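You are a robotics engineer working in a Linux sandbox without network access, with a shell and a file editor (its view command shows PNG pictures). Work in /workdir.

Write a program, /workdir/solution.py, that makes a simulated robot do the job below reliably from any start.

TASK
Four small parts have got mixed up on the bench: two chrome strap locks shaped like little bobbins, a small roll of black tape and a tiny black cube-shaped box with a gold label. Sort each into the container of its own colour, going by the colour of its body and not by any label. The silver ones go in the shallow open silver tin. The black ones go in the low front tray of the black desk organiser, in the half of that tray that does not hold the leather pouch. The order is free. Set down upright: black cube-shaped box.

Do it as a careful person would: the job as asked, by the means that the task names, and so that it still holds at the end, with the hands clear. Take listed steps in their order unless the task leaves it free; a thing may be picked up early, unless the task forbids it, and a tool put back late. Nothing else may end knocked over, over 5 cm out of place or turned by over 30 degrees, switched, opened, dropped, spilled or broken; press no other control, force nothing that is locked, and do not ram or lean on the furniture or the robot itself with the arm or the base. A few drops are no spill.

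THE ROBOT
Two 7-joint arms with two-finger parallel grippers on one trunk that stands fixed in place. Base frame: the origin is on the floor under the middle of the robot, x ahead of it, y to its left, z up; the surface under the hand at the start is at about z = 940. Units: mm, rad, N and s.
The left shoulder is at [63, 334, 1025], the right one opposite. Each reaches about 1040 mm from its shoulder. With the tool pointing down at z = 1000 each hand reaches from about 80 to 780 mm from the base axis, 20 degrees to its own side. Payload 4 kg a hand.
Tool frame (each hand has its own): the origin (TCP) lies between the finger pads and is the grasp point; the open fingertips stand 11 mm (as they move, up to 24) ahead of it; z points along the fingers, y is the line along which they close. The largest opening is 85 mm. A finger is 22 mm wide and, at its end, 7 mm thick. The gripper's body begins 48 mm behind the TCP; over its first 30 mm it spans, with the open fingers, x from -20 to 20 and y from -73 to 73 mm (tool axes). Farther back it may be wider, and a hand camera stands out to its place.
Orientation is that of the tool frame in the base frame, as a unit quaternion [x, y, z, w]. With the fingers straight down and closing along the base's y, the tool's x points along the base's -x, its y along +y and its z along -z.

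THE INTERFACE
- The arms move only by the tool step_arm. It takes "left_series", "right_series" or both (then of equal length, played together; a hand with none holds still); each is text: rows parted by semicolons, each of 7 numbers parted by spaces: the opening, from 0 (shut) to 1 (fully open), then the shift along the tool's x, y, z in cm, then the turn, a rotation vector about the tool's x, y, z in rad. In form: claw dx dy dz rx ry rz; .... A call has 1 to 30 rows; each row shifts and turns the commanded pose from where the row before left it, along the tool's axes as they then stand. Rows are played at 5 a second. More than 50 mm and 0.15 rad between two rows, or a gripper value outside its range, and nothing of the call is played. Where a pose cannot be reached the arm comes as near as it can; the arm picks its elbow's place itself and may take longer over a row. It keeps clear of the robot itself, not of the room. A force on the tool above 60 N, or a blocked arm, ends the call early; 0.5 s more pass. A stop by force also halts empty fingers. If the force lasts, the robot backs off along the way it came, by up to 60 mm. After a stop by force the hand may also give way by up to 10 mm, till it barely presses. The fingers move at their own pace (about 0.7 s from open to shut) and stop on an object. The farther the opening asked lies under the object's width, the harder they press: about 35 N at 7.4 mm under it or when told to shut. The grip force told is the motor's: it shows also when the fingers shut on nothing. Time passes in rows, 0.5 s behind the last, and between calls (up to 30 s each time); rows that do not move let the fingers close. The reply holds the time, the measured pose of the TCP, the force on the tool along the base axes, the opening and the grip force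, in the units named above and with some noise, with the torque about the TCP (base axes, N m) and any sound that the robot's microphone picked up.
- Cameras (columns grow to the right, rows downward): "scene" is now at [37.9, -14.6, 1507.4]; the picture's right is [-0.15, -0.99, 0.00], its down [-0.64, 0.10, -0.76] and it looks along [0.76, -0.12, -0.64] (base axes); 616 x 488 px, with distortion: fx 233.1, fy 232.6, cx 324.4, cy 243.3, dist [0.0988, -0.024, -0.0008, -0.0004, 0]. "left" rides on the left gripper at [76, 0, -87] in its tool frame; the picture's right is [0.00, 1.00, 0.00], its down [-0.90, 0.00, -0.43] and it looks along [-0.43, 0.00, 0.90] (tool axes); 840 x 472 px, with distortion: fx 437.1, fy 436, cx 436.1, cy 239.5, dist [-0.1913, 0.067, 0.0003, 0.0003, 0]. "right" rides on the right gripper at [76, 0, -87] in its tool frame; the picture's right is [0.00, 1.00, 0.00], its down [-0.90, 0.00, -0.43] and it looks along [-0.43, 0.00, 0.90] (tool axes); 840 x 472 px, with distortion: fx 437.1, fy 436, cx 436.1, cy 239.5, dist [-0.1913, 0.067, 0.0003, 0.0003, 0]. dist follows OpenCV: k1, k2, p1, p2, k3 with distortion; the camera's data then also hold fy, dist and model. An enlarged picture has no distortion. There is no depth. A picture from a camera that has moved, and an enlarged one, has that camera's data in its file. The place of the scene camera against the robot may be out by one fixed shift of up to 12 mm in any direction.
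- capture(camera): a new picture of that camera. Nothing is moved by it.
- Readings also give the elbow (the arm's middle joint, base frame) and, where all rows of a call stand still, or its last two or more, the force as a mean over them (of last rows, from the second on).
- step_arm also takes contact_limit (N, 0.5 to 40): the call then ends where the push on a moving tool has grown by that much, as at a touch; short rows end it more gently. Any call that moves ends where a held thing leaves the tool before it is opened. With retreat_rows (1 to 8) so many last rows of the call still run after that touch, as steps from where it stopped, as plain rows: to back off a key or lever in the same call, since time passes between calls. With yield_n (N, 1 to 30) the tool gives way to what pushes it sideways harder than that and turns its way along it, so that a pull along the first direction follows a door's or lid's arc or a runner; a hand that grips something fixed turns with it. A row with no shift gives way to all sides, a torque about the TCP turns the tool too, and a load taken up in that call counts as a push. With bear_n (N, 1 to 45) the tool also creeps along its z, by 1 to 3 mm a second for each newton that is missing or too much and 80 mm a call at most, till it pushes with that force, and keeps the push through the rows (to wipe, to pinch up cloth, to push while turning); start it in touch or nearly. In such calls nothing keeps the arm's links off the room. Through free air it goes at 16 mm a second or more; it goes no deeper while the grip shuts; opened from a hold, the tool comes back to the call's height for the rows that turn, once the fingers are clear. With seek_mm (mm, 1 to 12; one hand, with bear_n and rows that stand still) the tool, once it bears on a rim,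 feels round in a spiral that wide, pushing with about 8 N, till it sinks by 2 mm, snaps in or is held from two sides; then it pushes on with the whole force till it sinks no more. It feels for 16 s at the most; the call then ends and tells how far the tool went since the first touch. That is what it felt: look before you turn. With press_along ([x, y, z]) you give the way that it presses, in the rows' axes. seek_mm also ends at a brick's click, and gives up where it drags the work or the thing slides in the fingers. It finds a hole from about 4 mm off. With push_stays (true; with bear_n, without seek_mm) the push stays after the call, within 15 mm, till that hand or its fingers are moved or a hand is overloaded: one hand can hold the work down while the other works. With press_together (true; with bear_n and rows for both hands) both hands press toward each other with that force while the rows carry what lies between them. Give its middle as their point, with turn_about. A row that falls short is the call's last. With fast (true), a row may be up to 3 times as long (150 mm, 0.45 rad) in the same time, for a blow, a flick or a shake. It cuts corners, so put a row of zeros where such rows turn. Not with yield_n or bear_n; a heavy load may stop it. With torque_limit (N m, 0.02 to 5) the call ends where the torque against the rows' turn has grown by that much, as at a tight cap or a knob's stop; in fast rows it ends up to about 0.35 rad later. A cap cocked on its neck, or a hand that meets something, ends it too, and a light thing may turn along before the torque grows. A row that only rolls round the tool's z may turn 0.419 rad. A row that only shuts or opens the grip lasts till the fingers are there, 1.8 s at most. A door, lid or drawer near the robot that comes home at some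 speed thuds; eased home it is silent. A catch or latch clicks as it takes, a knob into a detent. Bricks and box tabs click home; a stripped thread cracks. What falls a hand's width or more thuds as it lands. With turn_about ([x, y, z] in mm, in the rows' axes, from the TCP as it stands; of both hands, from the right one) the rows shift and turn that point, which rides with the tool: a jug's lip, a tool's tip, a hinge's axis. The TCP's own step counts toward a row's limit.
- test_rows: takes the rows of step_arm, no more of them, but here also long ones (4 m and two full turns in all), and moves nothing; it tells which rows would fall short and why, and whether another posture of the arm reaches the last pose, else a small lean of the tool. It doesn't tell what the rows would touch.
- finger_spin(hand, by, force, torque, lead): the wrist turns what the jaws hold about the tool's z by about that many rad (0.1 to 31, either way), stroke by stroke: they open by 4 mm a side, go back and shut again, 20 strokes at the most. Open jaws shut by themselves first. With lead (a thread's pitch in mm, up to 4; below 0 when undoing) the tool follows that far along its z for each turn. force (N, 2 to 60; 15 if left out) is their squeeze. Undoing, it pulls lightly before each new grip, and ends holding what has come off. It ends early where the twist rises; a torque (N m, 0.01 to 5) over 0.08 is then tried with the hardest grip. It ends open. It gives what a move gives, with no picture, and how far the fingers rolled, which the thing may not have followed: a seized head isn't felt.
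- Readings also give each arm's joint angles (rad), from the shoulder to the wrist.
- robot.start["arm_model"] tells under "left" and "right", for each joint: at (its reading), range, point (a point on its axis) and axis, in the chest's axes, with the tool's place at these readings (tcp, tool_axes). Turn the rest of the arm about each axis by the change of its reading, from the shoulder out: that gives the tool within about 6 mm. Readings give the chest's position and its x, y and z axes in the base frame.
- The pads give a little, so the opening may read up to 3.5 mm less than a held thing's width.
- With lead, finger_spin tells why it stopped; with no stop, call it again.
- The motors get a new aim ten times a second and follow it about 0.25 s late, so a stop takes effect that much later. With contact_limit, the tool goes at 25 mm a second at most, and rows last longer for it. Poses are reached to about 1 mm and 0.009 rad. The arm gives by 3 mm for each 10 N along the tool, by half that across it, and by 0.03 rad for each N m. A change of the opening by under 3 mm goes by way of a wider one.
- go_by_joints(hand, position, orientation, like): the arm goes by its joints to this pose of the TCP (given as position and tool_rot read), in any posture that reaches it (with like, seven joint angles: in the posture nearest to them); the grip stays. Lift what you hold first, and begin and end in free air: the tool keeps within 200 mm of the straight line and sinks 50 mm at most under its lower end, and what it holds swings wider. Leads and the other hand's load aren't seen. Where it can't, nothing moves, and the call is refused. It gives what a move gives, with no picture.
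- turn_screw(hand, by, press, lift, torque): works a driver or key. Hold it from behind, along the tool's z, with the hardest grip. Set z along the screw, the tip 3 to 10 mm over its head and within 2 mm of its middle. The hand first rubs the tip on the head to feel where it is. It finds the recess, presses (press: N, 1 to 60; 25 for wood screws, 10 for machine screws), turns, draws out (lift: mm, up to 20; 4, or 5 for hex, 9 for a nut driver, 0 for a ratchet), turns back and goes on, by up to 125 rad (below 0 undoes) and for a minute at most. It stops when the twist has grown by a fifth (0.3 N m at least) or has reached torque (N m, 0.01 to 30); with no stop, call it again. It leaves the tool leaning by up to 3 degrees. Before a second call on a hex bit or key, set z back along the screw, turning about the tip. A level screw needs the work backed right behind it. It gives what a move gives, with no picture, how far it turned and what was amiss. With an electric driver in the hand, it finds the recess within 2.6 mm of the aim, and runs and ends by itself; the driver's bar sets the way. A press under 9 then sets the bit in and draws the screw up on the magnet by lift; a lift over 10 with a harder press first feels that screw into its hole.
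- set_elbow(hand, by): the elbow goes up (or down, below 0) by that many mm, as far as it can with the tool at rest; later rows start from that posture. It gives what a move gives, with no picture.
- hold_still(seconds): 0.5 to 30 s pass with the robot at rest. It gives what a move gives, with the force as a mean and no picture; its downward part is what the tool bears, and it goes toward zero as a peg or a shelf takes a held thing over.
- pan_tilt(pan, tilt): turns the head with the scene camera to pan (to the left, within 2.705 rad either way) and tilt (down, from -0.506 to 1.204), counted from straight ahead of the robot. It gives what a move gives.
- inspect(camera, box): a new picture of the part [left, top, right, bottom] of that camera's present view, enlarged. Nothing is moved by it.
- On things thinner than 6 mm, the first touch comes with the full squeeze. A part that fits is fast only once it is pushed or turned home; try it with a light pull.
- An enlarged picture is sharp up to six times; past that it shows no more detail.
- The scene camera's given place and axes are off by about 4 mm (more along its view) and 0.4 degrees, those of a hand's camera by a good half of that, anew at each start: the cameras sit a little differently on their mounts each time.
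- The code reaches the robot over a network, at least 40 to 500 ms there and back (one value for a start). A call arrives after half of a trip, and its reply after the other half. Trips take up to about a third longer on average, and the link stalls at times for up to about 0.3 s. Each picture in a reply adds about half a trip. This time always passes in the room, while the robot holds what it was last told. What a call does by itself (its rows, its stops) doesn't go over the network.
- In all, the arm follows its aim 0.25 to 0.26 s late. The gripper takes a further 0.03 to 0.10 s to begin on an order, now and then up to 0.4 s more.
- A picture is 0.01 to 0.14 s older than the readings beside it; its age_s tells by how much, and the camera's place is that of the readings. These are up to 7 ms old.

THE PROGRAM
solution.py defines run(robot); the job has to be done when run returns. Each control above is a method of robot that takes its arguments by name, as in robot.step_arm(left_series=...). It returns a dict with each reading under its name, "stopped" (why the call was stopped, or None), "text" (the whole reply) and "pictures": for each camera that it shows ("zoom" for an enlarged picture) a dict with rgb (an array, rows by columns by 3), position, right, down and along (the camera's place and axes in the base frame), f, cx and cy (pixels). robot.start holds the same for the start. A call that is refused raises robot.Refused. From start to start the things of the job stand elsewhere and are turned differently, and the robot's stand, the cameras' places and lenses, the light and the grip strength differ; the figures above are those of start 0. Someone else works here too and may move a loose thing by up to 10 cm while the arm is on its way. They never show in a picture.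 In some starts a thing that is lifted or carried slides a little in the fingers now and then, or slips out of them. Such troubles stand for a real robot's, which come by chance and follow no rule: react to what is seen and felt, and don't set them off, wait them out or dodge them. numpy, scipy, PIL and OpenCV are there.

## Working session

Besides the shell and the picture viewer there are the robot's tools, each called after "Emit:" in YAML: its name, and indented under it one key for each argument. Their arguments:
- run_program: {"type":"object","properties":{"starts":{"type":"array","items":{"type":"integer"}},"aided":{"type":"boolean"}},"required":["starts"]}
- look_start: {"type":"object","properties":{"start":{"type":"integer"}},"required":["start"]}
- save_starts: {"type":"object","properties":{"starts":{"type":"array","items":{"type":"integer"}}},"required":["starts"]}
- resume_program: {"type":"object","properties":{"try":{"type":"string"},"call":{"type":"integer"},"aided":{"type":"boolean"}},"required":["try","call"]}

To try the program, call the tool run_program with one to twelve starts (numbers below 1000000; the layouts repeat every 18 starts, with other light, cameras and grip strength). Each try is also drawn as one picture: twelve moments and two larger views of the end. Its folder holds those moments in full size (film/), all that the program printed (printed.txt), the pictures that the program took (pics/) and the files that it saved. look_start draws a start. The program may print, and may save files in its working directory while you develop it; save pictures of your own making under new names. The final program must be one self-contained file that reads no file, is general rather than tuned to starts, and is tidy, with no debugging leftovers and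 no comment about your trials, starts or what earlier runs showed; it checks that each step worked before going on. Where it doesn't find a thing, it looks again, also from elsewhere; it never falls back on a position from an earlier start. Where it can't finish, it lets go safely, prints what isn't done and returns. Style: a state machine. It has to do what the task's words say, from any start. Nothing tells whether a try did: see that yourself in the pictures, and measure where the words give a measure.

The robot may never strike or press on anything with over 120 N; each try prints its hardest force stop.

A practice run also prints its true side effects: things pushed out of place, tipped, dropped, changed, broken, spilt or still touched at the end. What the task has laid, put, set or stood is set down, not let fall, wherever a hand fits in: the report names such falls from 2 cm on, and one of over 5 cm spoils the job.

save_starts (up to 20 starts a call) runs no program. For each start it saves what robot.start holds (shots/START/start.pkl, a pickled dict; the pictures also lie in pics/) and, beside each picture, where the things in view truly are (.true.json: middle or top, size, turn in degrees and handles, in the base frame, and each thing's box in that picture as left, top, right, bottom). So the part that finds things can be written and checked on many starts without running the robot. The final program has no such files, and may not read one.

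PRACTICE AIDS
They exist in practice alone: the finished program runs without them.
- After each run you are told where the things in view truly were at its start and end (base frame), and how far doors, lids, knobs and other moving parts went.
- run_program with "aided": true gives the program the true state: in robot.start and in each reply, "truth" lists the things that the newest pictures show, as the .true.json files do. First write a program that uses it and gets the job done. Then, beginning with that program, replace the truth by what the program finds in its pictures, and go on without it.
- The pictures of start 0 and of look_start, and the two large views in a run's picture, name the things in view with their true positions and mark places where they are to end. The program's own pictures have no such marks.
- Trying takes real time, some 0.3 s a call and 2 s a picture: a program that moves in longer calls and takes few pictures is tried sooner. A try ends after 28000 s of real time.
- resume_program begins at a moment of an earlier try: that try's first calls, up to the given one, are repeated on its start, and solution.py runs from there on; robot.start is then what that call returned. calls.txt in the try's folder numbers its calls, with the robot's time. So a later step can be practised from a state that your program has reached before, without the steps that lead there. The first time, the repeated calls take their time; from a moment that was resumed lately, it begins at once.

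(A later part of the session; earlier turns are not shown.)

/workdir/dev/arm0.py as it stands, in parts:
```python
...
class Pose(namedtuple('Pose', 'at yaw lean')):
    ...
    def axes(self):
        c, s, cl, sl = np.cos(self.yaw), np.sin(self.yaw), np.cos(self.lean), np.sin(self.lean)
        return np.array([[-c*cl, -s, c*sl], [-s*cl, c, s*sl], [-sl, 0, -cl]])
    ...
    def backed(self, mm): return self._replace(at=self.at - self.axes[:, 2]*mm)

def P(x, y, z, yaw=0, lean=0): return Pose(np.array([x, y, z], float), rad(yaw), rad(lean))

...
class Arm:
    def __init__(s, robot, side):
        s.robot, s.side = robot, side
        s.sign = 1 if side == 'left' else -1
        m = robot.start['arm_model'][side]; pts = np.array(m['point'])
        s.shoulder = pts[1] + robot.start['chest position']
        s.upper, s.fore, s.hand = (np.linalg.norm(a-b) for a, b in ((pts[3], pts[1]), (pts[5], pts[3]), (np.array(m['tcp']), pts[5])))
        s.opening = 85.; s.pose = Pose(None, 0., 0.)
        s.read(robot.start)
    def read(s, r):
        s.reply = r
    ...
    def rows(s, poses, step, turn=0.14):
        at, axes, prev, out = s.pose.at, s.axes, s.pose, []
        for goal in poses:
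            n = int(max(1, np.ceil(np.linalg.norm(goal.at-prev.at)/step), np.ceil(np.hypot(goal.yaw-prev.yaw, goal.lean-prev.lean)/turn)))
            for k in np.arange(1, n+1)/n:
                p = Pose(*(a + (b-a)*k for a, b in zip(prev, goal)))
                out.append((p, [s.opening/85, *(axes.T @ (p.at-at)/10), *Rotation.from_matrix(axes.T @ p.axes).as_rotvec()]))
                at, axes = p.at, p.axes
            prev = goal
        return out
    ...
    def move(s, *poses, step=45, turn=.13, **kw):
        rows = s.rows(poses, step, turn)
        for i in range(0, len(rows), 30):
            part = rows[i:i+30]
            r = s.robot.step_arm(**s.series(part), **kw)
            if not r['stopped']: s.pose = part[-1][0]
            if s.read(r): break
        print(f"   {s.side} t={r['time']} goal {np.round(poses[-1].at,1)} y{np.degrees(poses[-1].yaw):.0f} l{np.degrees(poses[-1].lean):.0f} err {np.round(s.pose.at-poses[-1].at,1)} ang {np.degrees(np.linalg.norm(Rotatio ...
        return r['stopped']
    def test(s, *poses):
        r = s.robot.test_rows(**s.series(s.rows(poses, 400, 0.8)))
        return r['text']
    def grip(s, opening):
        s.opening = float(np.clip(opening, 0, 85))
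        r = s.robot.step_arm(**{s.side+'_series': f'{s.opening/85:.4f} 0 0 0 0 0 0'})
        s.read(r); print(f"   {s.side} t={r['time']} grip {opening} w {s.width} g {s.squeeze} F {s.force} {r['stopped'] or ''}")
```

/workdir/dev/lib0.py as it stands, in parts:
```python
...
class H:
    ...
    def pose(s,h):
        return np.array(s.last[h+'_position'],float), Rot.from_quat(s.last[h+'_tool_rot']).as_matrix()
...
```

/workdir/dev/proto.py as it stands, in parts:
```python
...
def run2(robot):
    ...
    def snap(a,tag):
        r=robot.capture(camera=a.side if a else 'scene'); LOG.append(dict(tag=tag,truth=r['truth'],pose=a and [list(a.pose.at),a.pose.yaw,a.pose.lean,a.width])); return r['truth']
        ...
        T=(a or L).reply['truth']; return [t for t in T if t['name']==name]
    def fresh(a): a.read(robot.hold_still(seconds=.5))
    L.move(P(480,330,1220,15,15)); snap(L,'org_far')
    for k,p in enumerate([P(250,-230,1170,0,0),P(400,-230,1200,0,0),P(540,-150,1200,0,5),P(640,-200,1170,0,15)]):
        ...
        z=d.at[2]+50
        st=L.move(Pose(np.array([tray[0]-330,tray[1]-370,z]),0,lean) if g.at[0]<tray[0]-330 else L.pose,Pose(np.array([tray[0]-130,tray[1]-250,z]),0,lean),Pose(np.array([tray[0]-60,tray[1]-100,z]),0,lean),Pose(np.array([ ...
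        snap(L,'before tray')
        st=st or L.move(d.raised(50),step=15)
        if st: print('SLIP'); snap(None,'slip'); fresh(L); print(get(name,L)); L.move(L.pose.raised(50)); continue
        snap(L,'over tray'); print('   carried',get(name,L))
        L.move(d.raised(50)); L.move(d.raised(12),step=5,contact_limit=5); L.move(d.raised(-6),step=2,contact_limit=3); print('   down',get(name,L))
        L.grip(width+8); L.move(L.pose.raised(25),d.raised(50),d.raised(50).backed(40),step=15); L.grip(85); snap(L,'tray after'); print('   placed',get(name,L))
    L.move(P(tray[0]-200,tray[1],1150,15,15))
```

```bash
cd /workdir; sed -e 's/stopped in row \([0-9]*\) .*changed by as much.*/TOUCH/' -e "s/'size': \[[^]]*\], //g" -e "s/'name': //g" runs/005_start0/printed.txt | cut -c1-190 | head -84
```

```text
   left t=2.7 goal [ 480.  330. 1220.] y15 l15 err [-1.  -2.5  0.7] ang 0.2 w 85.2 g 0.0 F [-0.4  0.7 -0.6] q [0.25 0.09 0.22 1.24 0.06 1.57 2.85] elb 1445.6 
   right t=4.6 goal [ 250. -230. 1170.] y0 l0 err [-0.7 -2.   1.7] ang 0.2 w 85.3 g 0.2 F [-1.  -0.5 -0.2] q [ 1.45 -0.34  0.59  1.67  0.19  1.75  2.29] elb 1422.0 
   right t=7.1 goal [ 400. -230. 1200.] y0 l0 err [ 4.9  0.8 -4.5] ang 0.2 w 85.3 g 0.0 F [-0.5 -0.8  0.5] q [ 1.15  0.18  1.11  1.27 -0.16  1.79  3.06] elb 1437.8 
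   right t=9.2 goal [ 540. -150. 1200.] y0 l5 err [-3.6  0.4  0.6] ang 0.3 w 85.3 g 0.1 F [0.  0.1 0.1] q [ 0.66  0.5   0.65  0.76 -0.3   1.88  2.96] elb 1392.1 
   right t=11.1 goal [ 640. -200. 1170.] y0 l15 err [-0.2  4.4  2.2] ang 0.3 w 85.3 g 0.0 F [0.  0.1 0.1] q [ 0.5   0.55  0.57  0.79 -0.28  1.6   3.06] elb 1382.5 
PLAN lock [ 0. 30. 15.]
   right t=15.0 goal [ 302.  -126.  1048.7] y30 l0 err [ 0.6 -0.2  1.2] ang 0.2 w 40.0 g 0.0 F [ 0.  -0.9  0. ] q [ 0.76  0.03  0.07  1.82 -0.    1.29  2.97] elb 1447.2 
   right t=16.8 goal [ 302.  -126.  1005.7] y30 l0 err [-2.2 -1.7 -1.6] ang 0.3 w 40.0 g 0.0 F [-0.1  0.3 -0.5] q [ 0.75  0.07  0.06  1.93 -0.    1.14  2.98] elb 1446.7 
   right t=19.1 goal [ 302.  -126.   973.7] y30 l0 err [ 0.7 -0.4 -1. ] ang 0.4 w 40.0 g 0.0 F [-0.7 -0.3 -0.5] q [ 0.74  0.11  0.05  2.   -0.01  1.04  2.97] elb 1442.7 
   right t=20.5 grip 1 w 12.1 g 34.6 F [-0.1 -0.3 -0.2] 
   held {'chrome strap lock', 'centre': [302.0, -127.0, 952.0], 'yaw': -149.0, 'tilt': 0, 'foot_top_z': [940.0, 964.0]}
   right t=22.1 goal [ 302.  -126.  1018.7] y30 l0 err [0.4 1.5 2.8] ang 0.4 w 12.1 g 35.3 F [ 0.1  0.  -0.1] q [ 0.74  0.05  0.04  1.89 -0.    1.19  2.97] elb 1446.3 
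   lifted {'chrome strap lock', 'centre': [302.0, -125.0, 1000.0], 'yaw': -148.0, 'tilt': 1, 'foot_top_z': [988.0, 1012.0]}
   right t=25.4 goal [ 541.   -21.7 1025.7] y15 l0 err [ 2.1 -2.5 -1.3] ang 0.3 w 12.1 g 35.0 F [ 0.8 -0.9  0.2] q [ 0.64  0.66  0.17  0.98 -0.1   1.51  2.9 ] elb 1356.7 
   carried {'chrome strap lock', 'centre': [542.0, -24.0, 1003.0], 'yaw': -163.0, 'tilt': 0, 'foot_top_z': [991.0, 1016.0]}
   right t=27.2 goal [541.  -21.7 990.7] y15 l0 err [-3.1  0.7 -0.3] ang 0.5 w 12.1 g 34.6 F [0.5 0.2 0.1] q [ 0.65  0.66  0.16  1.1  -0.09  1.38  2.9 ] elb 1358.0 
   right t=30.0 goal [541.  -21.7 969.7] y15 l0 err [-0.6  2.3  7.2] ang 0.2 w 12.1 g 35.0 F [ 0.  -0.5  0.2] q [ 0.64  0.68  0.15  1.1  -0.1   1.37  2.9 ] elb 1349.0 TOUCH
   down {'chrome strap lock', 'centre': [540.0, -20.0, 956.0], 'yaw': -163.0, 'tilt': 0, 'foot_top_z': [944.0, 968.0]}
   right t=31.2 grip 24 w 24.4 g 0.1 F [-0.2 -0.2  0.6] 
   right t=33.0 goal [ 541.   -21.7 1060.7] y15 l0 err [-0.1 -0.8 -1.1] ang 0.3 w 24.4 g 0.1 F [ 0.5  0.8 -0.4] q [ 0.62  0.66  0.13  0.88 -0.08  1.61  2.88] elb 1357.3 
   right t=34.7 grip 85 w 84.6 g 0.0 F [0.6 0.1 0.3] 
   placed {'chrome strap lock', 'centre': [540.0, -19.0, 956.0], 'yaw': -163.0, 'tilt': 0, 'foot_top_z': [944.0, 968.0]} [{'pick tin', 'centre': [558.0, -22.0, 950.0], 'yaw': -1.0, 'tilt': 0
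PLAN lock [ 0. 15. 15.]
   right t=37.2 goal [ 427.   -81.  1048.7] y15 l0 err [ 0.2 -0.6  1.1] ang 0.3 w 40.2 g 0.1 F [ 0.   0.3 -1. ] q [ 0.62  0.32  0.04  1.45 -0.02  1.36  2.83] elb 1421.3 
   right t=39.0 goal [ 427.   -81.  1005.7] y15 l0 err [ 0.4 -0.4 -1.2] ang 0.1 w 40.2 g 0.0 F [ 0.5  0.  -0.6] q [ 0.61  0.36  0.03  1.56 -0.01  1.23  2.83] elb 1419.0 
   right t=41.2 goal [427.  -81.  973.7] y15 l0 err [-0.9  1.   0.6] ang 0.3 w 40.2 g 0.0 F [0.6 0.4 0.4] q [ 0.64  0.38  0.06  1.62 -0.02  1.14  2.82] elb 1414.9 
   right t=42.7 grip 1 w 12.3 g 35.1 F [0.3 0.  0.1] 
   held {'chrome strap lock', 'centre': [427.0, -80.0, 952.0], 'yaw': 66.0, 'tilt': 0, 'foot_top_z': [940.0, 964.0]}
   right t=44.1 goal [ 427.   -81.  1018.7] y15 l0 err [ 0.9 -0.4 -1.7] ang 0.3 w 12.3 g 34.6 F [-0.1  0.7 -0.9] q [ 0.63  0.35  0.05  1.52 -0.02  1.27  2.82] elb 1418.9 
   lifted {'chrome strap lock', 'centre': [428.0, -81.0, 995.0], 'yaw': 66.0, 'tilt': 0, 'foot_top_z': [983.0, 1007.0]}
   right t=46.8 goal [ 575.   -22.3 1025.7] y15 l0 err [-0.9  1.1  0.3] ang 0.2 w 12.3 g 34.6 F [0.4 0.  0.4] q [ 0.57  0.74  0.07  0.82 -0.05  1.58  2.89] elb 1335.4 
   carried {'chrome strap lock', 'centre': [575.0, -21.0, 1004.0], 'yaw': 67.0, 'tilt': 0, 'foot_top_z': [992.0, 1016.0]}
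   right t=48.7 goal [575.  -22.3 990.7] y15 l0 err [-0.4  1.2  0.7] ang 0.2 w 12.3 g 35.1 F [ 0.  -1.   0.6] q [ 0.56  0.75  0.06  0.92 -0.04  1.47  2.89] elb 1331.5 
   right t=51.1 goal [575.  -22.3 969.7] y15 l0 err [-0.1  0.3  8.8] ang 0.5 w 12.3 g 34.8 F [ 0.9 -0.6  0.3] q [ 0.56  0.75  0.05  0.96 -0.04  1.43  2.9 ] elb 1334.6 TOUCH
   down {'chrome strap lock', 'centre': [575.0, -22.0, 956.0], 'yaw': 67.0, 'tilt': 0, 'foot_top_z': [944.0, 968.0]}
   right t=52.4 grip 24 w 24.3 g 0.0 F [ 0.3  0.1 -0.8] 
   right t=54.4 goal [ 575.   -22.3 1060.7] y15 l0 err [-0.3 -0.8  2.6] ang 0.3 w 24.3 g 0.0 F [-0.2  0.5  0.7] q [ 0.55  0.75  0.04  0.69 -0.03  1.7   2.88] elb 1334.1 
   right t=56.0 grip 85 w 84.8 g 0.1 F [-0.4  0.4 -0.4] 
   placed {'chrome strap lock', 'centre': [575.0, -22.0, 956.0], 'yaw': 66.0, 'tilt': 0, 'foot_top_z': [944.0, 968.0]} [{'pick tin', 'centre': [558.0, -22.0, 950.0], 'yaw': -1.0, 'tilt': 0, 
   right t=61.2 goal [ 250. -680. 1150.] y-85 l0 err [ 3.   0.9 -1.3] ang 0.5 w 84.8 g 0.3 F [ 1.1 -0.5  0. ] q [-0.46  0.24  0.82  1.32 -0.17  1.66  2.92] elb 1432.7 
   left t=63.2 goal [ 696.  280. 1100.] y0 l15 err [ 3.7  1.9 -1.5] ang 0.1 w 85.2 g 0.1 F [0.5 1.  0.6] q [0.09 0.64 0.   0.83 0.02 1.42 3.06] elb 1363.5 
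PLAN roll of black tape [14.  0.]
   left t=66.3 goal [ 566.  110. 1130.] y0 l15 err [-5.2 -0.3  3.7] ang 0.2 w 85.2 g 0.1 F [-0.5  0.   0.7] q [ 0.45  0.39 -0.04  1.12  0.14  1.4   2.64] elb 1414.7 
every row is in reach
   left t=70.7 goal [ 296.7 -263.  1040.1] y0 l14 err [-0.8  0.6 -0.6] ang 0.3 w 76.1 g 0.1 F [ 0.2  0.3 -1.2] q [ 1.28  0.8  -0.08  0.71  0.29  1.57  1.83] elb 1317.8 
   left t=72.6 goal [ 307.1 -263.   998.4] y0 l14 err [ 0.4 -3.   1.6] ang 0.6 w 76.1 g 0.1 F [-1.  -0.2  0.2] q [ 1.25  0.82 -0.08  0.78  0.29  1.48  1.81] elb 1312.0 
   left t=74.8 goal [ 314.9 -263.   967.3] y0 l14 err [ 0.8  2.8 -2.3] ang 0.3 w 76.1 g 0.0 F [-0.5  0.   0.2] q [ 1.24  0.82 -0.08  0.9   0.3   1.36  1.8 ] elb 1308.2 
   left t=77.0 grip 40 w 49.7 g 27.7 F [0.3 0.7 2.1] 
   held {'roll of black tape', 'centre': [316.0, -260.0, 949.0], 'yaw': 43.0, 'tilt': 0, 'foot_top_z': [940.0, 958.0]}
   left t=78.6 goal [ 311.2 -263.  1011.9] y0 l14 err [-1.2  1.1 -2.6] ang 0.3 w 49.7 g 27.8 F [ 0.2  0.1 -1. ] q [ 1.25  0.81 -0.09  0.79  0.3   1.49  1.82] elb 1316.8 
   lifted {'roll of black tape', 'centre': [311.0, -262.0, 993.0], 'yaw': 43.0, 'tilt': 0, 'foot_top_z': [984.0, 1002.0]}
   left t=85.1 goal [ 706.   286.  1025.3] y0 l14 err [ 0.  -1.8 -0.4] ang 0.4 w 49.7 g 27.8 F [-0.1 -0.1 -1.2] q [ 0.01  0.67 -0.14  1.    0.11  1.23  3.  ] elb 1355.8 
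   left t=87.4 goal [ 763.9  286.  1025.3] y0 l14 err [ 0.1  1.6 -0.7] ang 0.3 w 49.7 g 27.9 F [ 0.7 -0.1 -1. ] q [ 0.03  0.86 -0.13  0.64  0.13  1.41  3.03] elb 1301.4 
   carried [{'roll of black tape', 'centre': [765.0, 288.0, 1008.0], 'yaw': 44.0, 'tilt': 0, 'foot_top_z': [999.0, 1017.0]}]
   left t=88.9 goal [ 763.9  286.  1025.3] y0 l14 err [-0.6 -0.6  0.3] ang 0.3 w 49.7 g 27.8 F [-0.1 -0.4 -0.6] q [ 0.03  0.86 -0.13  0.64  0.13  1.41  3.03] elb 1300.4 
   left t=91.3 goal [763.9 286.  987.3] y0 l14 err [-1.6 -0.5  1.1] ang 0.5 w 49.7 g 27.7 F [ 0.4 -0.3 -0.2] q [ 0.02  0.85 -0.14  0.77  0.13  1.28  3.03] elb 1303.0 
   left t=94.0 goal [763.9 286.  969.3] y0 l14 err [2.2 0.  4.8] ang 0.3 w 49.7 g 28.4 F [-0.1  0.2  1.6] q [ 0.02  0.87 -0.13  0.78  0.14  1.26  3.02] elb 1297.3 TOUCH
   down [{'roll of black tape', 'centre': [767.0, 286.0, 957.0], 'yaw': 44.0, 'tilt': 0, 'foot_top_z': [948.0, 966.0]}]
   left t=95.7 grip 58 w 58.4 g 0.0 F [ 0.3 -0.3  0.3] 
   left t=97.9 goal [ 754.2  286.  1064.1] y0 l14 err [-2.6  2.3  0.2] ang 0.4 w 58.4 g 0.1 F [ 0.  -0.1 -0.3] q [ 0.02  0.83 -0.15  0.58  0.13  1.5   3.04] elb 1309.0 
   left t=99.1 grip 85 w 85.5 g 0.1 F [ 0.1  0.  -0.7] 
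   placed [{'roll of black tape', 'centre': [767.0, 286.0, 957.0], 'yaw': 44.0, 'tilt': 0, 'foot_top_z': [948.0, 966.0]}]
PLAN black shim box [18.  0.]
   left t=102.4 goal [ 566.  110. 1130.] y0 l15 err [-2.  -0.5 -0.8] ang 0.1 w 85.5 g 0.0 F [-0.2  0.6 -0.6] q [ 0.36  0.41 -0.2   1.11  0.21  1.4   2.6 ] elb 1411.6 
every row is in reach
   left t=106.5 goal [ 439.5 -220.  1057.3] y0 l18 err [ 6.9  0.3 -0.1] ang 0.2 w 58.5 g 0.2 F [ 0.  -1.3 -0.9] q [ 1.04  0.83 -0.16  0.61  0.41  1.57  2.03] elb 1310.4 
   left t=108.4 goal [ 452.8 -220.  1016.4] y0 l18 err [-3.9 -0.8 -1.1] ang 0.3 w 58.5 g 0.0 F [ 0.2 -0.8  0.7] q [ 1.02  0.84 -0.17  0.73  0.41  1.45  1.99] elb 1305.4 
   left t=110.6 goal [ 462.7 -220.   986. ] y0 l18 err [-0.6  0.8  0.5] ang 0.2 w 58.5 g 0.1 F [-0.6 -0.1 -0.2] q [ 1.    0.86 -0.17  0.79  0.42  1.37  1.98] elb 1301.7 
   left t=112.0 grip 22 w 32.0 g 31.1 F [ 0.1 -0.8 -0.3] 
   held {'black shim box', 'centre': [470.0, -219.0, 959.0], 'yaw': 0.0, 'tilt': 0, 'foot_top_z': [940.0, 978.0]}
   left t=113.5 goal [ 458.  -220.  1030.3] y0 l18 err [ 1.1  0.5 -0.1] ang 0.2 w 32.0 g 30.2 F [ 0.9 -0.2 -0.3] q [ 1.01  0.85 -0.17  0.67  0.41  1.49  2.02] elb 1305.5 
   lifted {'black shim box', 'centre': [467.0, -220.0, 1003.0], 'yaw': 0.0, 'tilt': 0, 'foot_top_z': [984.0, 1021.0]}
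   left t=118.8 goal [ 706.  235. 1044.] y0 l18 err [-3.2  0.2  2.4] ang 0.1 w 32.0 g 30.6 F [ 1.1 -1.1 -0.4] q [ 0.06  0.63 -0.23  1.04  0.22  1.18  2.86] elb 1368.4 
   left t=120.9 goal [ 756.7  235.  1044. ] y0 l18 err [ 1.2 -1.  -0.3] ang 0.2 w 32.0 g 30.7 F [ 0.6 -0.6 -0.4] q [ 0.08  0.79 -0.22  0.74  0.24  1.31  2.9 ] elb 1320.7 
   carried [{'black shim box', 'centre': [766.0, 234.0, 1016.0], 'yaw': 0.0, 'tilt': 0, 'foot_top_z': [997.0, 1035.0]}]
   left t=122.4 goal [ 756.7  235.  1044. ] y0 l18 err [0.3 0.4 1.5] ang 0.2 w 32.0 g 30.6 F [-0.7 -0.1 -0.3] q [ 0.08  0.78 -0.23  0.75  0.24  1.31  2.9 ] elb 1323.6 
   left t=124.8 goal [ 756.7  235.  1006. ] y0 l18 err [-0.4  0.1 -2.1] ang 0.3 w 32.0 g 30.9 F [ 0.   0.5 -0.2] q [ 0.06  0.79 -0.23  0.88  0.24  1.18  2.88] elb 1321.2 
   left t=126.9 goal [756.7 235.  988. ] y0 l18 err [-0.9 -0.3  7.1] ang 0.5 w 32.0 g 30.7 F [-0.2  0.4  0.5] q [ 0.07  0.8  -0.23  0.88  0.25  1.18  2.88] elb 1321.4 TOUCH
   down [{'black shim box', 'centre': [764.0, 235.0, 967.0], 'yaw': 0.0, 'tilt': 1, 'foot_top_z': [948.0, 986.0]}]
   left t=128.2 grip 40 w 40.0 g 0.1 F [0.  0.1 0.1] 
   left t=130.4 goal [ 744.3  235.  1082. ] y0 l18 err [ 1.  -1.2  0.4] ang 0.3 w 40.0 g 0.1 F [-0.1 -0.5 -0.4] q [ 0.08  0.76 -0.24  0.68  0.24  1.4   2.91] elb 1330.4 
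   left t=132.2 grip 85 w 85.3 g 0.0 F [ 0.4  0.5 -0.8] 
   placed [{'black shim box', 'centre': [764.0, 235.0, 967.0], 'yaw': 0.0, 'tilt': 0, 'foot_top_z': [948.0, 986.0]}]
   left t=135.3 goal [ 566.  260. 1150.] y15 l15 err [-0.3  2.2 -2.8] ang 0.4 w 85.3 g 0.1 F [ 0.7  0.  -1.2] q [ 0.05  0.31 -0.23  1.21  0.2   1.4   2.61] elb 1427.4 
```

```bash
cd /workdir; python3 - <<'E'
s=open('dev/arm0.py').read()
s=s.replace("""        s.read(robot.start)
    def read(s, r):""","""        s.read(robot.start); s.aim = (s.pose.at, s.axes)
    def read(s, r):""")
s=s.replace("at, axes, prev, out = s.pose.at, s.axes, s.pose, []","at, axes, prev, out = *s.aim, s.pose._replace(at=s.aim[0]), []")
s=s.replace("""            if not r['stopped']: s.pose = part[-1][0]
            if s.read(r): break
""","""            if not r['stopped']: s.pose = part[-1][0]
            if s.read(r):
                s.aim = (s.pose.at, s.axes); break
            g = part[-1][0]; k = 1. if np.linalg.norm(s.pose.at-g.at) > 8 else .2
            s.aim = (g.at + k*(s.pose.at-g.at), g.axes @ Rotation.from_rotvec(k*Rotation.from_matrix(g.axes.T @ s.axes).as_rotvec()).as_matrix())
""")
open('dev/arm0.py','w').write(s)
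s=open('dev/proto.py').read()
s=s.replace("""    def fresh(a): a.read(robot.hold_still(seconds=.5))""","""    def fresh(a):
        a.read(robot.hold_still(seconds=.5)); snap(a,'slip here'); a.move(a.pose.backed(70)); a.grip(85); snap(a,'slip above')""")
s=s.replace("949,11","949,12").replace("951,11","953,12").replace("952,11","953,12")
s=s.replace("    L.move(P(tray[0]-200,tray[1],1150,15,15))\n","    L.move(P(tray[0]-60,tray[1],1090,0,15)); snap(L,'tray final'); L.move(P(tray[0]-200,tray[1],1150,15,15))\n    print('.'*3000)\n")
open('dev/proto.py','w').write(s)
E
sed -i "s/    print('.'\*3000)//" dev/proto.py; cat dev/arm0.py dev/proto.py > solution.py
```

```text
(no output)
```

Emit:
run_program:
  starts: [1,2,3,4,5,6,7,8,9]
  aided: true

```text
start 1: the program ran to its end; ended at 133 s after 90 calls; force stops 0; side effects: none; picture: runs/006_start1/film.png
truly, at the start (base frame, mm): chrome strap lock middle [261.0, -125.0, 952.0], turned -92.0 degrees; pick tin middle [521.0, -92.0, 950.0], turned 169.0 degrees; chrome strap lock middle [190.0, -331.0, 952.0], turned 22.0 degrees; roll of black tape middle [332.0, -137.0, 949.0], turned 100.0 degrees; organiser front tray top [716.0, 210.0, 944.0], turned 0.0 degrees; black shim box middle [420.0, -270.0, 959.0], turned 0.0 degrees; tremolo arm middle [456.0, 122.0, 1040.0], turned to 0.1 degrees (shut 0.0, open -100.0); guitar tone knob middle [469.0, 68.0, 1004.0], turned to 300.0 degrees (shut 0.0, open 300.0); guitar volume knob middle [435.0, 114.0, 1009.0], turned to 0.0 degrees (shut 0.0, open 300.0); first string fine tuner middle [381.0, 81.0, 1011.0], turned to -0.0 degrees (shut -900.0, open 900.0); pickup switch middle [463.0, 142.0, 1014.0], turned to 30.0 degrees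 (shut -30.0, open 30.0); second string fine tuner middle [370.0, 82.0, 1010.0], turned to -0.0 degrees (shut -900.0, open 900.0); third string fine tuner middle [360.0, 84.0, 1010.0], turned to -0.0 degrees (shut -900.0, open 900.0); fourth string fine tuner middle [349.0, 85.0, 1010.0], turned to -0.0 degrees (shut -900.0, open 900.0); fifth string fine tuner middle [339.0, 86.0, 1010.0], turned to -0.0 degrees (shut -900.0, open 900.0); floating bridge middle [351.0, 107.0, 1002.0], turned to 0.0 degrees (shut 0.0, open 11.0)
truly, at the end (base frame, mm): chrome strap lock middle [537.0, -95.0, 956.0], turned -107.0 degrees; pick tin middle [521.0, -92.0, 950.0], turned 169.0 degrees; chrome strap lock middle [505.0, -88.0, 956.0], turned 52.0 degrees; roll of black tape middle [718.0, 235.0, 957.0], turned 99.0 degrees; organiser front tray top [716.0, 210.0, 944.0], turned 0.0 degrees; black shim box middle [715.0, 185.0, 967.0], turned 0.0 degrees; tremolo arm middle [456.0, 122.0, 1040.0], turned to 0.1 degrees (shut 0.0, open -100.0); pickup switch middle [463.0, 142.0, 1014.0], turned to 30.0 degrees (shut -30.0, open 30.0); guitar volume knob middle [435.0, 114.0, 1009.0], turned to 0.0 degrees (shut 0.0, open 300.0); guitar tone knob middle [469.0, 68.0, 1004.0], turned to 300.0 degrees (shut 0.0, open 300.0); electric guitar middle [377.0, 496.0, 1024.0], turned -4.0 degrees; first string fine tuner middle [381.0, 81.0, 1011.0], turned to -0.0 degrees (shut -900.0, open 900.0); second string fine tuner middle [370.0, 82.0, 1010.0], turned to -0.0 degrees (shut -900.0, open 900.0); black cross screwdriver middle [609.0, 285.0, 954.0], turned 78.0 degrees; floating bridge middle [351.0, 107.0, 1002.0], turned to 0.0 degrees (shut 0.0, open 11.0); third string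 fine tuner middle [360.0, 84.0, 1010.0], turned to -0.0 degrees (shut -900.0, open 900.0)
truly, parts that move: tremolo arm turns from 0 (shut) to -100 (open) degrees: 0.1 at the start, 0.1 to 0.1 on the way, 0.1 at the end; guitar tone knob turns from 0 (shut) to 300 (open) degrees: 300 at the start, 300 to 300 on the way, 300 at the end; guitar volume knob turns from 0 (shut) to 300 (open) degrees: 0 at the start, 0 to 0 on the way, 0 at the end; first string fine tuner turns from -900 (shut) to 900 (open) degrees: -0 at the start, -0 to -0 on the way, -0 at the end; pickup switch turns from -30 (shut) to 30 (open) degrees: 30 at the start, 30 to 30 on the way, 30 at the end; second string fine tuner turns from -900 (shut) to 900 (open) degrees: -0 at the start, -0 to -0 on the way, -0 at the end; third string fine tuner turns from -900 (shut) to 900 (open) degrees: -0 at the start, -0 to -0 on the way, -0 at the end; fourth string fine tuner turns from -900 (shut) to 900 (open) degrees: -0 at the start, -0 to -0 on the way, -0 at the end
269.0, 959.0], 'size': [32.0, 32.0, 38.0], 'yaw': 0.0, 'tilt': 0, 'foot_top_z': [940.0, 978.0]}
   left t=112.7 goal [ 408.  -270.  1030.3] y0 l18 err [-0.7  0.8  0.5] ang 0.2 w 32.0 g 38.0 F [-0.1  0.  -0.6] q [ 1.13  0.95 -0.17  0.46  0.43  1.62  1.97] elb 1273.2 
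   lifted {'name': 'black shim box', 'centre': [415.0, -269.0, 1003.0], 'size': [32.0, 32.0, 38.0], 'yaw': 0.0, 'tilt': 0, 'foot_top_z': [984.0, 1022.0]}
   left t=117.7 goal [ 656.  185. 1044.] y0 l18 err [-2.   0.9  2.1] ang 0.3 w 32.0 g 38.7 F [ 0.  -0.4 -0.4] q [ 0.13  0.54 -0.26  1.2   0.26  1.13  2.73] elb 1390.3 
   left t=119.5 goal [ 706.7  185.  1044. ] y0 l18 err [-0.8  0.4  1.3] ang 0.3 w 32.0 g 37.6 F [ 0.6 -0.1 -0.8] q [ 0.14  0.67 -0.26  0.97  0.27  1.22  2.77] elb 1355.4 
   carried [{'name': 'black shim box', 'centre': [714.0, 185.0, 1017.0], 'size': [32.0, 32.0, 38.0], 'yaw': 0.0, 'tilt': 0, 'foot_top_z': [998.0, 1036.0]}]
   left t=120.7 goal [ 706.7  185.  1044. ] y0 l18 err [-0.7  0.6  1. ] ang 0.3 w 32.0 g 37.8 F [-0.2  0.3 -0.1] q [ 0.14  0.67 -0.26  0.97  0.27  1.22  2.77] elb 1355.4 
   left t=123.0 goal [ 706.7  185.  1006. ] y0 l18 err [ 0.4 -0.1 -0.9] ang 0.4 w 32.0 g 37.2 F [-0.4  0.7  0. ] q [ 0.13  0.69 -0.26  1.07  0.28  1.11  2.74] elb 1352.7 
   left t=125.4 goal [706.7 185.  988. ] y0 l18 err [0.7 0.  7.2] ang 0.4 w 32.0 g 38.0 F [-0.1 -0.2  1.3] q [ 0.13  0.69 -0.26  1.09  0.29  1.09  2.74] elb 1349.1 stopped in row 9 (left hand): the force on the tool changed by as much as was asked; the commanded pose now lies on the row's line, as far along as the tool got
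   down [{'name': 'black shim box', 'centre': [715.0, 185.0, 967.0], 'size': [32.0, 32.0, 38.0], 'yaw': 0.0, 'tilt': 0, 'foot_top_z': [948.0, 986.0]}]
   left t=126.5 grip 40 w 40.2 g 0.1 F [0.5 0.1 0.2] 
   left t=128.6 goal [ 694.3  185.  1082. ] y0 l18 err [-1.9  0.   2. ] ang 0.4 w 40.2 g 0.1 F [ 0.6  0.2 -0.6] q [ 0.14  0.63 -0.28  0.92  0.28  1.31  2.78] elb 1364.8 
   left t=129.9 grip 85 w 85.6 g 0.1 F [0.8 0.5 0.4] 
   placed [{'name': 'black shim box', 'centre': [715.0, 185.0, 967.0], 'size': [32.0, 32.0, 38.0], 'yaw': 0.0, 'tilt': 0, 'foot_top_z': [948.0, 986.0]}]
   left t=131.3 goal [ 656.  210. 1090.] y0 l15 err [-2.3 -1.   1. ] ang 0.6 w 85.6 g 0.0 F [-0.5 -0.1  0.7] q [ 0.08  0.55 -0.3   1.03  0.24  1.33  2.8 ] elb 1383.3 
   left t=133.1 goal [ 516.  210. 1150.] y15 l15 err [-2.8  2.4 -0.4] ang 0.1 w 85.6 g 0.0 F [ 0.1 -0.1 -0.5] q [ 0.14  0.22 -0.28  1.32  0.23  1.4   2.46] elb 1437.5

start 2: the program ran to its end; ended at 125 s after 86 calls; force stops 0; side effects: none; picture: runs/006_start2/film.png
truly, at the start (base frame, mm): chrome strap lock middle [344.0, -217.0, 952.0], turned 41.0 degrees; pick tin middle [711.0, -129.0, 950.0], turned -175.0 degrees; chrome strap lock middle [336.0, -294.0, 952.0], turned -134.0 degrees; roll of black tape middle [274.0, -268.0, 949.0], turned 111.0 degrees; organiser front tray top [766.0, 210.0, 944.0], turned 0.0 degrees; black shim box middle [470.0, -270.0, 959.0], turned 0.0 degrees; tremolo arm middle [506.0, 122.0, 1040.0], turned to 0.1 degrees (shut 0.0, open -100.0); first string fine tuner middle [431.0, 81.0, 1011.0], turned to -0.0 degrees (shut -900.0, open 900.0); second string fine tuner middle [420.0, 82.0, 1010.0], turned to -0.0 degrees (shut -900.0, open 900.0);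 third string fine tuner middle [410.0, 84.0, 1010.0], turned to -0.0 degrees (shut -900.0, open 900.0); fourth string fine tuner middle [399.0, 85.0, 1010.0], turned to -0.0 degrees (shut -900.0, open 900.0); guitar tone knob middle [519.0, 68.0, 1004.0], turned to 300.0 degrees (shut 0.0, open 300.0); fifth string fine tuner middle [389.0, 86.0, 1010.0], turned to -0.0 degrees (shut -900.0, open 900.0); guitar volume knob middle [485.0, 114.0, 1009.0], turned to 0.0 degrees (shut 0.0, open 300.0); sixth string fine tuner middle [378.0, 87.0, 1010.0], turned to -0.0 degrees (shut -900.0, open 900.0); seventh string fine tuner middle [368.0, 88.0, 1011.0], turned to -0.0 degrees (shut -900.0, open 900.0)
truly, at the end (base frame, mm): chrome strap lock middle [728.0, -128.0, 956.0], turned 25.0 degrees; pick tin middle [711.0, -129.0, 950.0], turned -175.0 degrees; chrome strap lock middle [694.0, -131.0, 956.0], turned -134.0 degrees; roll of black tape middle [768.0, 234.0, 957.0], turned 111.0 degrees; organiser front tray top [766.0, 210.0, 944.0], turned 0.0 degrees; black shim box middle [764.0, 186.0, 967.0], turned 0.0 degrees; tremolo arm middle [506.0, 122.0, 1040.0], turned to 0.1 degrees (shut 0.0, open -100.0); pickup switch middle [513.0, 142.0, 1014.0], turned to 30.0 degrees (shut -30.0, open 30.0); guitar volume knob middle [485.0, 114.0, 1009.0], turned to 0.0 degrees (shut 0.0, open 300.0); guitar tone knob middle [519.0, 68.0, 1004.0], turned to 300.0 degrees (shut 0.0, open 300.0); electric guitar middle [427.0, 496.0, 1024.0], turned -4.0 degrees; first string fine tuner middle [431.0, 81.0, 1011.0], turned to -0.0 degrees (shut -900.0, open 900.0); second string fine tuner middle [420.0, 82.0, 1010.0], turned to -0.0 degrees (shut -900.0, open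 900.0); black cross screwdriver middle [659.0, 285.0, 954.0], turned 78.0 degrees; bronze hex key middle [712.0, 284.0, 966.0], turned -128.0 degrees; floating bridge middle [401.0, 107.0, 1002.0], turned to 0.0 degrees (shut 0.0, open 11.0)
truly, parts that move: tremolo arm turns from 0 (shut) to -100 (open) degrees: 0.1 at the start, 0.1 to 0.1 on the way, 0.1 at the end; first string fine tuner turns from -900 (shut) to 900 (open) degrees: -0 at the start, -0 to -0 on the way, -0 at the end; second string fine tuner turns from -900 (shut) to 900 (open) degrees: -0 at the start, -0 to -0 on the way, -0 at the end; third string fine tuner turns from -900 (shut) to 900 (open) degrees: -0 at the start, -0 to -0 on the way, -0 at the end; fourth string fine tuner turns from -900 (shut) to 900 (open) degrees: -0 at the start, -0 to -0 on the way, -0 at the end; guitar tone knob turns from 0 (shut) to 300 (open) degrees: 300 at the start, 300 to 300 on the way, 300 at the end; fifth string fine tuner turns from -900 (shut) to 900 (open) degrees: -0 at the start, -0 to -0 on the way, -0 at the end; guitar volume knob turns from 0 (shut) to 300 (open) degrees: 0 at the start, 0 to 0 on the way, 0 at the end
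470.0, -269.0, 959.0], 'size': [32.0, 32.0, 38.0], 'yaw': 0.0, 'tilt': 0, 'foot_top_z': [940.0, 978.0]}
   left t=105.8 goal [ 453.  -270.  1029.7] y0 l26 err [-0.6  0.6 -0.4] ang 0.1 w 32.1 g 33.2 F [-0.2  0.1 -0.5] q [ 1.16  0.94 -0.03  0.52  0.44  1.5   1.98] elb 1272.3 
   lifted {'name': 'black shim box', 'centre': [463.0, -270.0, 1002.0], 'size': [32.0, 32.0, 38.0], 'yaw': 0.0, 'tilt': 0, 'foot_top_z': [983.0, 1021.0]}
   left t=110.7 goal [ 706.   185.  1044.2] y0 l26 err [ 0.6  0.8 -0.4] ang 0.1 w 32.1 g 33.1 F [0.5 0.2 0. ] q [ 0.2   0.56 -0.14  1.2   0.25  0.96  2.74] elb 1379.7 
   left t=112.2 goal [ 753.6  185.  1044.2] y0 l26 err [0.3 0.5 0.3] ang 0.1 w 32.1 g 33.3 F [0.2 0.8 0.5] q [ 0.18  0.69 -0.15  0.98  0.25  1.05  2.79] elb 1350.5 
   carried [{'name': 'black shim box', 'centre': [765.0, 186.0, 1017.0], 'size': [32.0, 32.0, 38.0], 'yaw': 0.0, 'tilt': 0, 'foot_top_z': [998.0, 1036.0]}]
   left t=113.2 goal [ 753.6  185.  1044.2] y0 l26 err [ 0.2  0.8 -0.5] ang 0.1 w 32.1 g 33.3 F [-0.1 -0.4 -1.6] q [ 0.18  0.68 -0.15  0.99  0.25  1.04  2.79] elb 1350.5 
   left t=115.5 goal [ 753.6  185.  1006.2] y0 l26 err [-0.4  0.9  0.3] ang 0.2 w 32.1 g 33.3 F [-0.4 -0.2 -0.8] q [ 0.2   0.7  -0.11  1.08  0.23  0.94  2.78] elb 1345.8 
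   left t=118.0 goal [753.6 185.  988.2] y0 l26 err [-0.4  0.7  6.2] ang 0.2 w 32.1 g 33.0 F [0.  0.3 0.4] q [ 0.2   0.7  -0.11  1.11  0.24  0.9   2.77] elb 1346.3 stopped in row 10 (left hand): the force on the tool changed by as much as was asked; the commanded pose now lies on the row's line, as far along as the tool got
   down [{'name': 'black shim box', 'centre': [764.0, 186.0, 967.0], 'size': [32.0, 32.0, 38.0], 'yaw': 0.0, 'tilt': 0, 'foot_top_z': [948.0, 986.0]}]
   left t=119.0 grip 40 w 39.7 g 0.1 F [0.2 0.5 0. ] 
   left t=121.2 goal [ 736.1  185.  1080.1] y0 l26 err [ 0.8 -0.5 -0.1] ang 0.3 w 39.7 g 0.1 F [ 1.3  0.3 -0.2] q [ 0.2   0.64 -0.14  0.96  0.23  1.13  2.8 ] elb 1361.9 
   left t=122.4 grip 85 w 85.0 g 0.0 F [0.2 0.4 1. ] 
   placed [{'name': 'black shim box', 'centre': [764.0, 186.0, 967.0], 'size': [32.0, 32.0, 38.0], 'yaw': 0.0, 'tilt': 0, 'foot_top_z': [948.0, 986.0]}]
   left t=123.5 goal [ 706.  210. 1090.] y0 l15 err [ 1.2 -0.1 -0.9] ang 0.1 w 85.0 g 0.1 F [ 0.7 -1.  -0.2] q [ 0.14  0.7  -0.17  0.76  0.17  1.44  2.88] elb 1347.9 
   left t=125.3 goal [ 566.  210. 1150.] y15 l15 err [1.6 1.1 0.9] ang 0.3 w 85.0 g 0.1 F [-0.4 -0.2 -0.6] q [ 0.22  0.35 -0.14  1.13  0.19  1.45  2.53] elb 1420.8

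start 3: the program ran to its end; ended at 113 s after 90 calls; force stops 0; side effects: none; picture: runs/006_start3/film.png
truly, at the start (base frame, mm): chrome strap lock middle [540.0, -88.0, 952.0], turned 22.0 degrees; pick tin middle [643.0, -93.0, 950.0], turned -10.0 degrees; chrome strap lock middle [299.0, -390.0, 952.0], turned 159.0 degrees; roll of black tape middle [377.0, -339.0, 949.0], turned -17.0 degrees; organiser front tray top [766.0, 210.0, 944.0], turned 0.0 degrees; black shim box middle [470.0, -270.0, 959.0], turned 0.0 degrees; tremolo arm middle [506.0, 122.0, 1040.0], turned to 0.1 degrees (shut 0.0, open -100.0); first string fine tuner middle [431.0, 81.0, 1011.0], turned to -0.0 degrees (shut -900.0, open 900.0); second string fine tuner middle [420.0, 82.0, 1010.0], turned to -0.0 degrees (shut -900.0, open 900.0); third string fine tuner middle [410.0, 84.0, 1010.0], turned to -0.0 degrees (shut -900.0, open 900.0); fourth string fine tuner middle [399.0, 85.0, 1010.0], turned to -0.0 degrees (shut -900.0, open 900.0); guitar tone knob middle [519.0, 68.0, 1004.0], turned to 300.0 degrees (shut 0.0, open 300.0); fifth string fine tuner middle [389.0, 86.0, 1010.0], turned to -0.0 degrees (shut -900.0, open 900.0); guitar volume knob middle [485.0, 114.0, 1009.0], turned to 0.0 degrees (shut 0.0, open 300.0); sixth string fine tuner middle [378.0, 87.0, 1010.0], turned to -0.0 degrees (shut -900.0, open 900.0); seventh string fine tuner middle [368.0, 88.0, 1011.0], turned to -0.0 degrees (shut -900.0, open 900.0)
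truly, at the end (base frame, mm): chrome strap lock middle [626.0, -89.0, 956.0], turned 8.0 degrees; pick tin middle [643.0, -93.0, 950.0], turned -10.0 degrees; chrome strap lock middle [656.0, -99.0, 956.0], turned -166.0 degrees; roll of black tape middle [377.0, -339.0, 949.0], turned -17.0 degrees; organiser front tray top [766.0, 210.0, 944.0], turned 0.0 degrees; tremolo arm middle [506.0, 122.0, 1040.0], turned to 0.1 degrees (shut 0.0, open -100.0); tuner battery lid middle [685.0, -235.0, 978.0], turned to -0.0 degrees (shut 0.0, open 110.0); blue bench tuner middle [648.0, -235.0, 958.0], turned -90.0 degrees; purple block battery middle [530.0, -170.0, 948.0], turned 20.0 degrees; pickup switch middle [513.0, 142.0, 1014.0], turned to 30.0 degrees (shut -30.0, open 30.0); guitar volume knob middle [485.0, 114.0, 1009.0], turned to 0.0 degrees (shut 0.0, open 300.0); scrap of clear film middle [553.0, 36.0, 945.0], turned 20.0 degrees; tuner power key middle [627.0, -279.0, 977.0], slid to -0.0 (shut 0.0, open 2.0); tuner input socket middle [588.0, -270.0, 958.0], turned to 0.0 degrees (shut 0.0, open 360.0); blue lead plug middle [762.0, 42.0, 947.0], turned 0.0 degrees; guitar tone knob middle [519.0, 68.0, 1004.0], turned to 300.0 degrees (shut 0.0, open 300.0)
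truly, parts that move: tremolo arm turns from 0 (shut) to -100 (open) degrees: 0.1 at the start, 0.1 to 0.1 on the way, 0.1 at the end; first string fine tuner turns from -900 (shut) to 900 (open) degrees: -0 at the start, -0 to -0 on the way, -0 at the end; second string fine tuner turns from -900 (shut) to 900 (open) degrees: -0 at the start, -0 to -0 on the way, -0 at the end; third string fine tuner turns from -900 (shut) to 900 (open) degrees: -0 at the start, -0 to -0 on the way, -0 at the end; fourth string fine tuner turns from -900 (shut) to 900 (open) degrees: -0 at the start, -0 to -0 on the way, -0 at the end; guitar tone knob turns from 0 (shut) to 300 (open) degrees: 300 at the start, 300 to 300 on the way, 300 at the end; fifth string fine tuner turns from -900 (shut) to 900 (open) degrees: -0 at the start, -0 to -0 on the way, -0 at the end; guitar volume knob turns from 0 (shut) to 300 (open) degrees: 0 at the start, 0 to 0 on the way, 0 at the end
 -0.1   1.03  0.26  1.4   2.37] elb 1397.0 
   left t=93.8 grip 22 w 22.1 g 0.0 F [ 0.1 -0.5 -0.5] 
   held {'name': 'black shim box', 'centre': [470.0, -270.0, 959.0], 'size': [32.0, 32.0, 38.0], 'yaw': 0.0, 'tilt': 0, 'foot_top_z': [940.0, 978.0]}
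   left t=94.6 goal [ 453.  -270.  1029.7] y0 l26 err [ 81.1 262.1  87.6] ang 8.8 w 22.1 g 0.1 F [0.5 0.2 0.7] q [ 0.66  0.49 -0.1   1.03  0.26  1.4   2.37] elb 1397.0 
   lifted {'name': 'black shim box', 'centre': [470.0, -270.0, 959.0], 'size': [32.0, 32.0, 38.0], 'yaw': 0.0, 'tilt': 0, 'foot_top_z': [940.0, 978.0]}
   left t=95.8 goal [ 706.   185.  1044.2] y0 l26 err [-171.9 -192.9   73.1] ang 8.8 w 22.1 g 0.1 F [ 0.3 -0.2 -0.6] q [ 0.66  0.49 -0.1   1.03  0.26  1.4   2.37] elb 1397.0 
   left t=100.7 goal [ 753.6  185.  1044.2] y0 l26 err [-1.  -1.6 -2.8] ang 0.4 w 22.1 g 0.1 F [ 0.4  0.5 -0.1] q [ 0.21  0.68 -0.09  1.    0.2   1.03  2.81] elb 1351.3 
   carried [{'name': 'black shim box', 'centre': [470.0, -270.0, 959.0], 'size': [32.0, 32.0, 38.0], 'yaw': 0.0, 'tilt': 0, 'foot_top_z': [940.0, 978.0]}]
   left t=101.7 goal [ 753.6  185.  1044.2] y0 l26 err [-1.4 -2.3 -1.4] ang 0.3 w 22.1 g 0.0 F [-0.2  0.6  0.5] q [ 0.22  0.68 -0.09  1.    0.2   1.03  2.8 ] elb 1351.9 
   left t=103.9 goal [ 753.6  185.  1006.2] y0 l26 err [-0.1  0.1 -1.6] ang 0.2 w 22.1 g 0.1 F [ 0.4  0.5 -0.7] q [ 0.21  0.7  -0.09  1.08  0.22  0.93  2.79] elb 1347.5 
   left t=106.3 goal [753.6 185.  988.2] y0 l26 err [ 0.5 -0.7 -0.6] ang 0.3 w 22.1 g 0.1 F [-0.9  0.2 -0.3] q [ 0.21  0.71 -0.09  1.12  0.22  0.89  2.78] elb 1346.4 
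   down [{'name': 'black shim box', 'centre': [470.0, -270.0, 959.0], 'size': [32.0, 32.0, 38.0], 'yaw': 0.0, 'tilt': 0, 'foot_top_z': [940.0, 978.0]}]
   left t=107.3 grip 40 w 40.3 g 0.0 F [-0.5  0.   0.3] 
   left t=109.5 goal [ 736.1  185.  1080.1] y0 l26 err [ 0.7 -1.6  0.5] ang 0.4 w 40.3 g 0.1 F [-0.4  0.   0.7] q [ 0.22  0.63 -0.08  0.96  0.18  1.12  2.82] elb 1364.9 
   left t=110.7 grip 85 w 85.0 g 0.0 F [-1.  -0.1  0.8] 
   placed [{'name': 'black shim box', 'centre': [470.0, -270.0, 959.0], 'size': [32.0, 32.0, 38.0], 'yaw': 0.0, 'tilt': 0, 'foot_top_z': [940.0, 978.0]}]
   left t=111.8 goal [ 706.  210. 1090.] y0 l15 err [ 1.5  0.  -1.5] ang 0.4 w 85.0 g 0.2 F [0.3 0.  0.5] q [ 0.17  0.69 -0.11  0.77  0.13  1.43  2.9 ] elb 1350.1 
   left t=113.3 goal [ 566.  210. 1150.] y15 l15 err [ 0.2 -3.1 -4. ] ang 0.4 w 85.0 g 0.1 F [ 0.4 -0.5 -0.3] q [ 0.28  0.34 -0.08  1.17  0.18  1.42  2.52] elb 1421.2

start 4: the program ran to its end; ended at 116 s after 89 calls; force stops 0; side effects: none; picture: runs/006_start4/film.png
truly, at the start (base frame, mm): chrome strap lock middle [327.0, -174.0, 952.0], turned -146.0 degrees; pick tin middle [644.0, -96.0, 950.0], turned -28.0 degrees; chrome strap lock middle [353.0, -263.0, 952.0], turned -78.0 degrees; roll of black tape middle [255.0, -118.0, 949.0], turned 37.0 degrees; organiser front tray top [716.0, 210.0, 944.0], turned 0.0 degrees; black shim box middle [420.0, -270.0, 959.0], turned 0.0 degrees; black shim box lid middle [420.0, -270.0, 981.0], turned 0.0 degrees; red lead plug middle [480.0, -358.0, 947.0], turned 0.0 degrees; first string fine tuner middle [381.0, 81.0, 1011.0], turned to -0.0 degrees (shut -900.0, open 900.0); second string fine tuner middle [370.0, 82.0, 1010.0], turned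 to -0.0 degrees (shut -900.0, open 900.0); tremolo arm middle [456.0, 122.0, 1040.0], turned to 0.1 degrees (shut 0.0, open -100.0); third string fine tuner middle [360.0, 84.0, 1010.0], turned to -0.0 degrees (shut -900.0, open 900.0); fourth string fine tuner middle [349.0, 85.0, 1010.0], turned to -0.0 degrees (shut -900.0, open 900.0); fifth string fine tuner middle [339.0, 86.0, 1010.0], turned to -0.0 degrees (shut -900.0, open 900.0); sixth string fine tuner middle [328.0, 87.0, 1010.0], turned to -0.0 degrees (shut -900.0, open 900.0); seventh string fine tuner middle [318.0, 88.0, 1011.0], turned to -0.0 degrees (shut -900.0, open 900.0)
truly, at the end (base frame, mm): chrome strap lock middle [623.0, -89.0, 956.0], turned -161.0 degrees; pick tin middle [644.0, -96.0, 950.0], turned -28.0 degrees; chrome strap lock middle [656.0, -103.0, 956.0], turned -78.0 degrees; roll of black tape middle [255.0, -118.0, 949.0], turned 37.0 degrees; organiser front tray top [716.0, 210.0, 944.0], turned 0.0 degrees; tremolo arm middle [456.0, 122.0, 1040.0], turned to 0.1 degrees (shut 0.0, open -100.0); tuner battery lid middle [635.0, -235.0, 978.0], turned to -0.0 degrees (shut 0.0, open 110.0); blue bench tuner middle [598.0, -235.0, 958.0], turned -90.0 degrees; guitar volume knob middle [435.0, 114.0, 1009.0], turned to 0.0 degrees (shut 0.0, open 300.0); purple block battery middle [480.0, -170.0, 948.0], turned 20.0 degrees; tuner power key middle [577.0, -279.0, 977.0], slid to -0.0 (shut 0.0, open 2.0); blue lead plug middle [712.0, 42.0, 947.0], turned 0.0 degrees; guitar tone knob middle [469.0, 68.0, 1004.0], turned to 300.0 degrees (shut 0.0, open 300.0); tuner input socket middle [538.0, -270.0, 958.0], turned to 0.0 degrees (shut 0.0, open 360.0); electric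 guitar middle [377.0, 496.0, 1024.0], turned -4.0 degrees; black pliers middle [645.0, 106.0, 945.0], turned -90.0 degrees
truly, parts that move: first string fine tuner turns from -900 (shut) to 900 (open) degrees: -0 at the start, -0 to -0 on the way, -0 at the end; second string fine tuner turns from -900 (shut) to 900 (open) degrees: -0 at the start, -0 to -0 on the way, -0 at the end; tremolo arm turns from 0 (shut) to -100 (open) degrees: 0.1 at the start, 0.1 to 0.1 on the way, 0.1 at the end; third string fine tuner turns from -900 (shut) to 900 (open) degrees: -0 at the start, -0 to -0 on the way, -0 at the end; fourth string fine tuner turns from -900 (shut) to 900 (open) degrees: -0 at the start, -0 to -0 on the way, -0 at the end; fifth string fine tuner turns from -900 (shut) to 900 (open) degrees: -0 at the start, -0 to -0 on the way, -0 at the end; sixth string fine tuner turns from -900 (shut) to 900 (open) degrees: -0 at the start, -0 to -0 on the way, -0 at the end; seventh string fine tuner turns from -900 (shut) to 900 (open) degrees: -0 at the start, -0 to -0 on the way, -0 at the end
 -0.06  1.12  0.21  1.41  2.37] elb 1409.8 
   left t=94.7 grip 22 w 22.6 g 0.0 F [-0.2 -0.2  0.4] 
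   held {'name': 'black shim box', 'centre': [420.0, -270.0, 959.0], 'size': [32.0, 32.0, 38.0], 'yaw': 0.0, 'tilt': 0, 'foot_top_z': [940.0, 978.0]}
   left t=95.6 goal [ 408.  -270.  1030.3] y0 l18 err [ 90.5 273.7  93.2] ang 2.5 w 22.6 g 0.0 F [ 1.3 -0.4  0.2] q [ 0.71  0.42 -0.06  1.12  0.21  1.41  2.37] elb 1409.8 
   lifted {'name': 'black shim box', 'centre': [420.0, -270.0, 959.0], 'size': [32.0, 32.0, 38.0], 'yaw': 0.0, 'tilt': 0, 'foot_top_z': [940.0, 978.0]}
   left t=96.9 goal [ 656.  185. 1044.] y0 l18 err [-158.7 -181.4   79.5] ang 2.5 w 22.6 g 0.0 F [-0.2 -0.3  0.5] q [ 0.71  0.41 -0.06  1.12  0.21  1.41  2.37] elb 1409.8 
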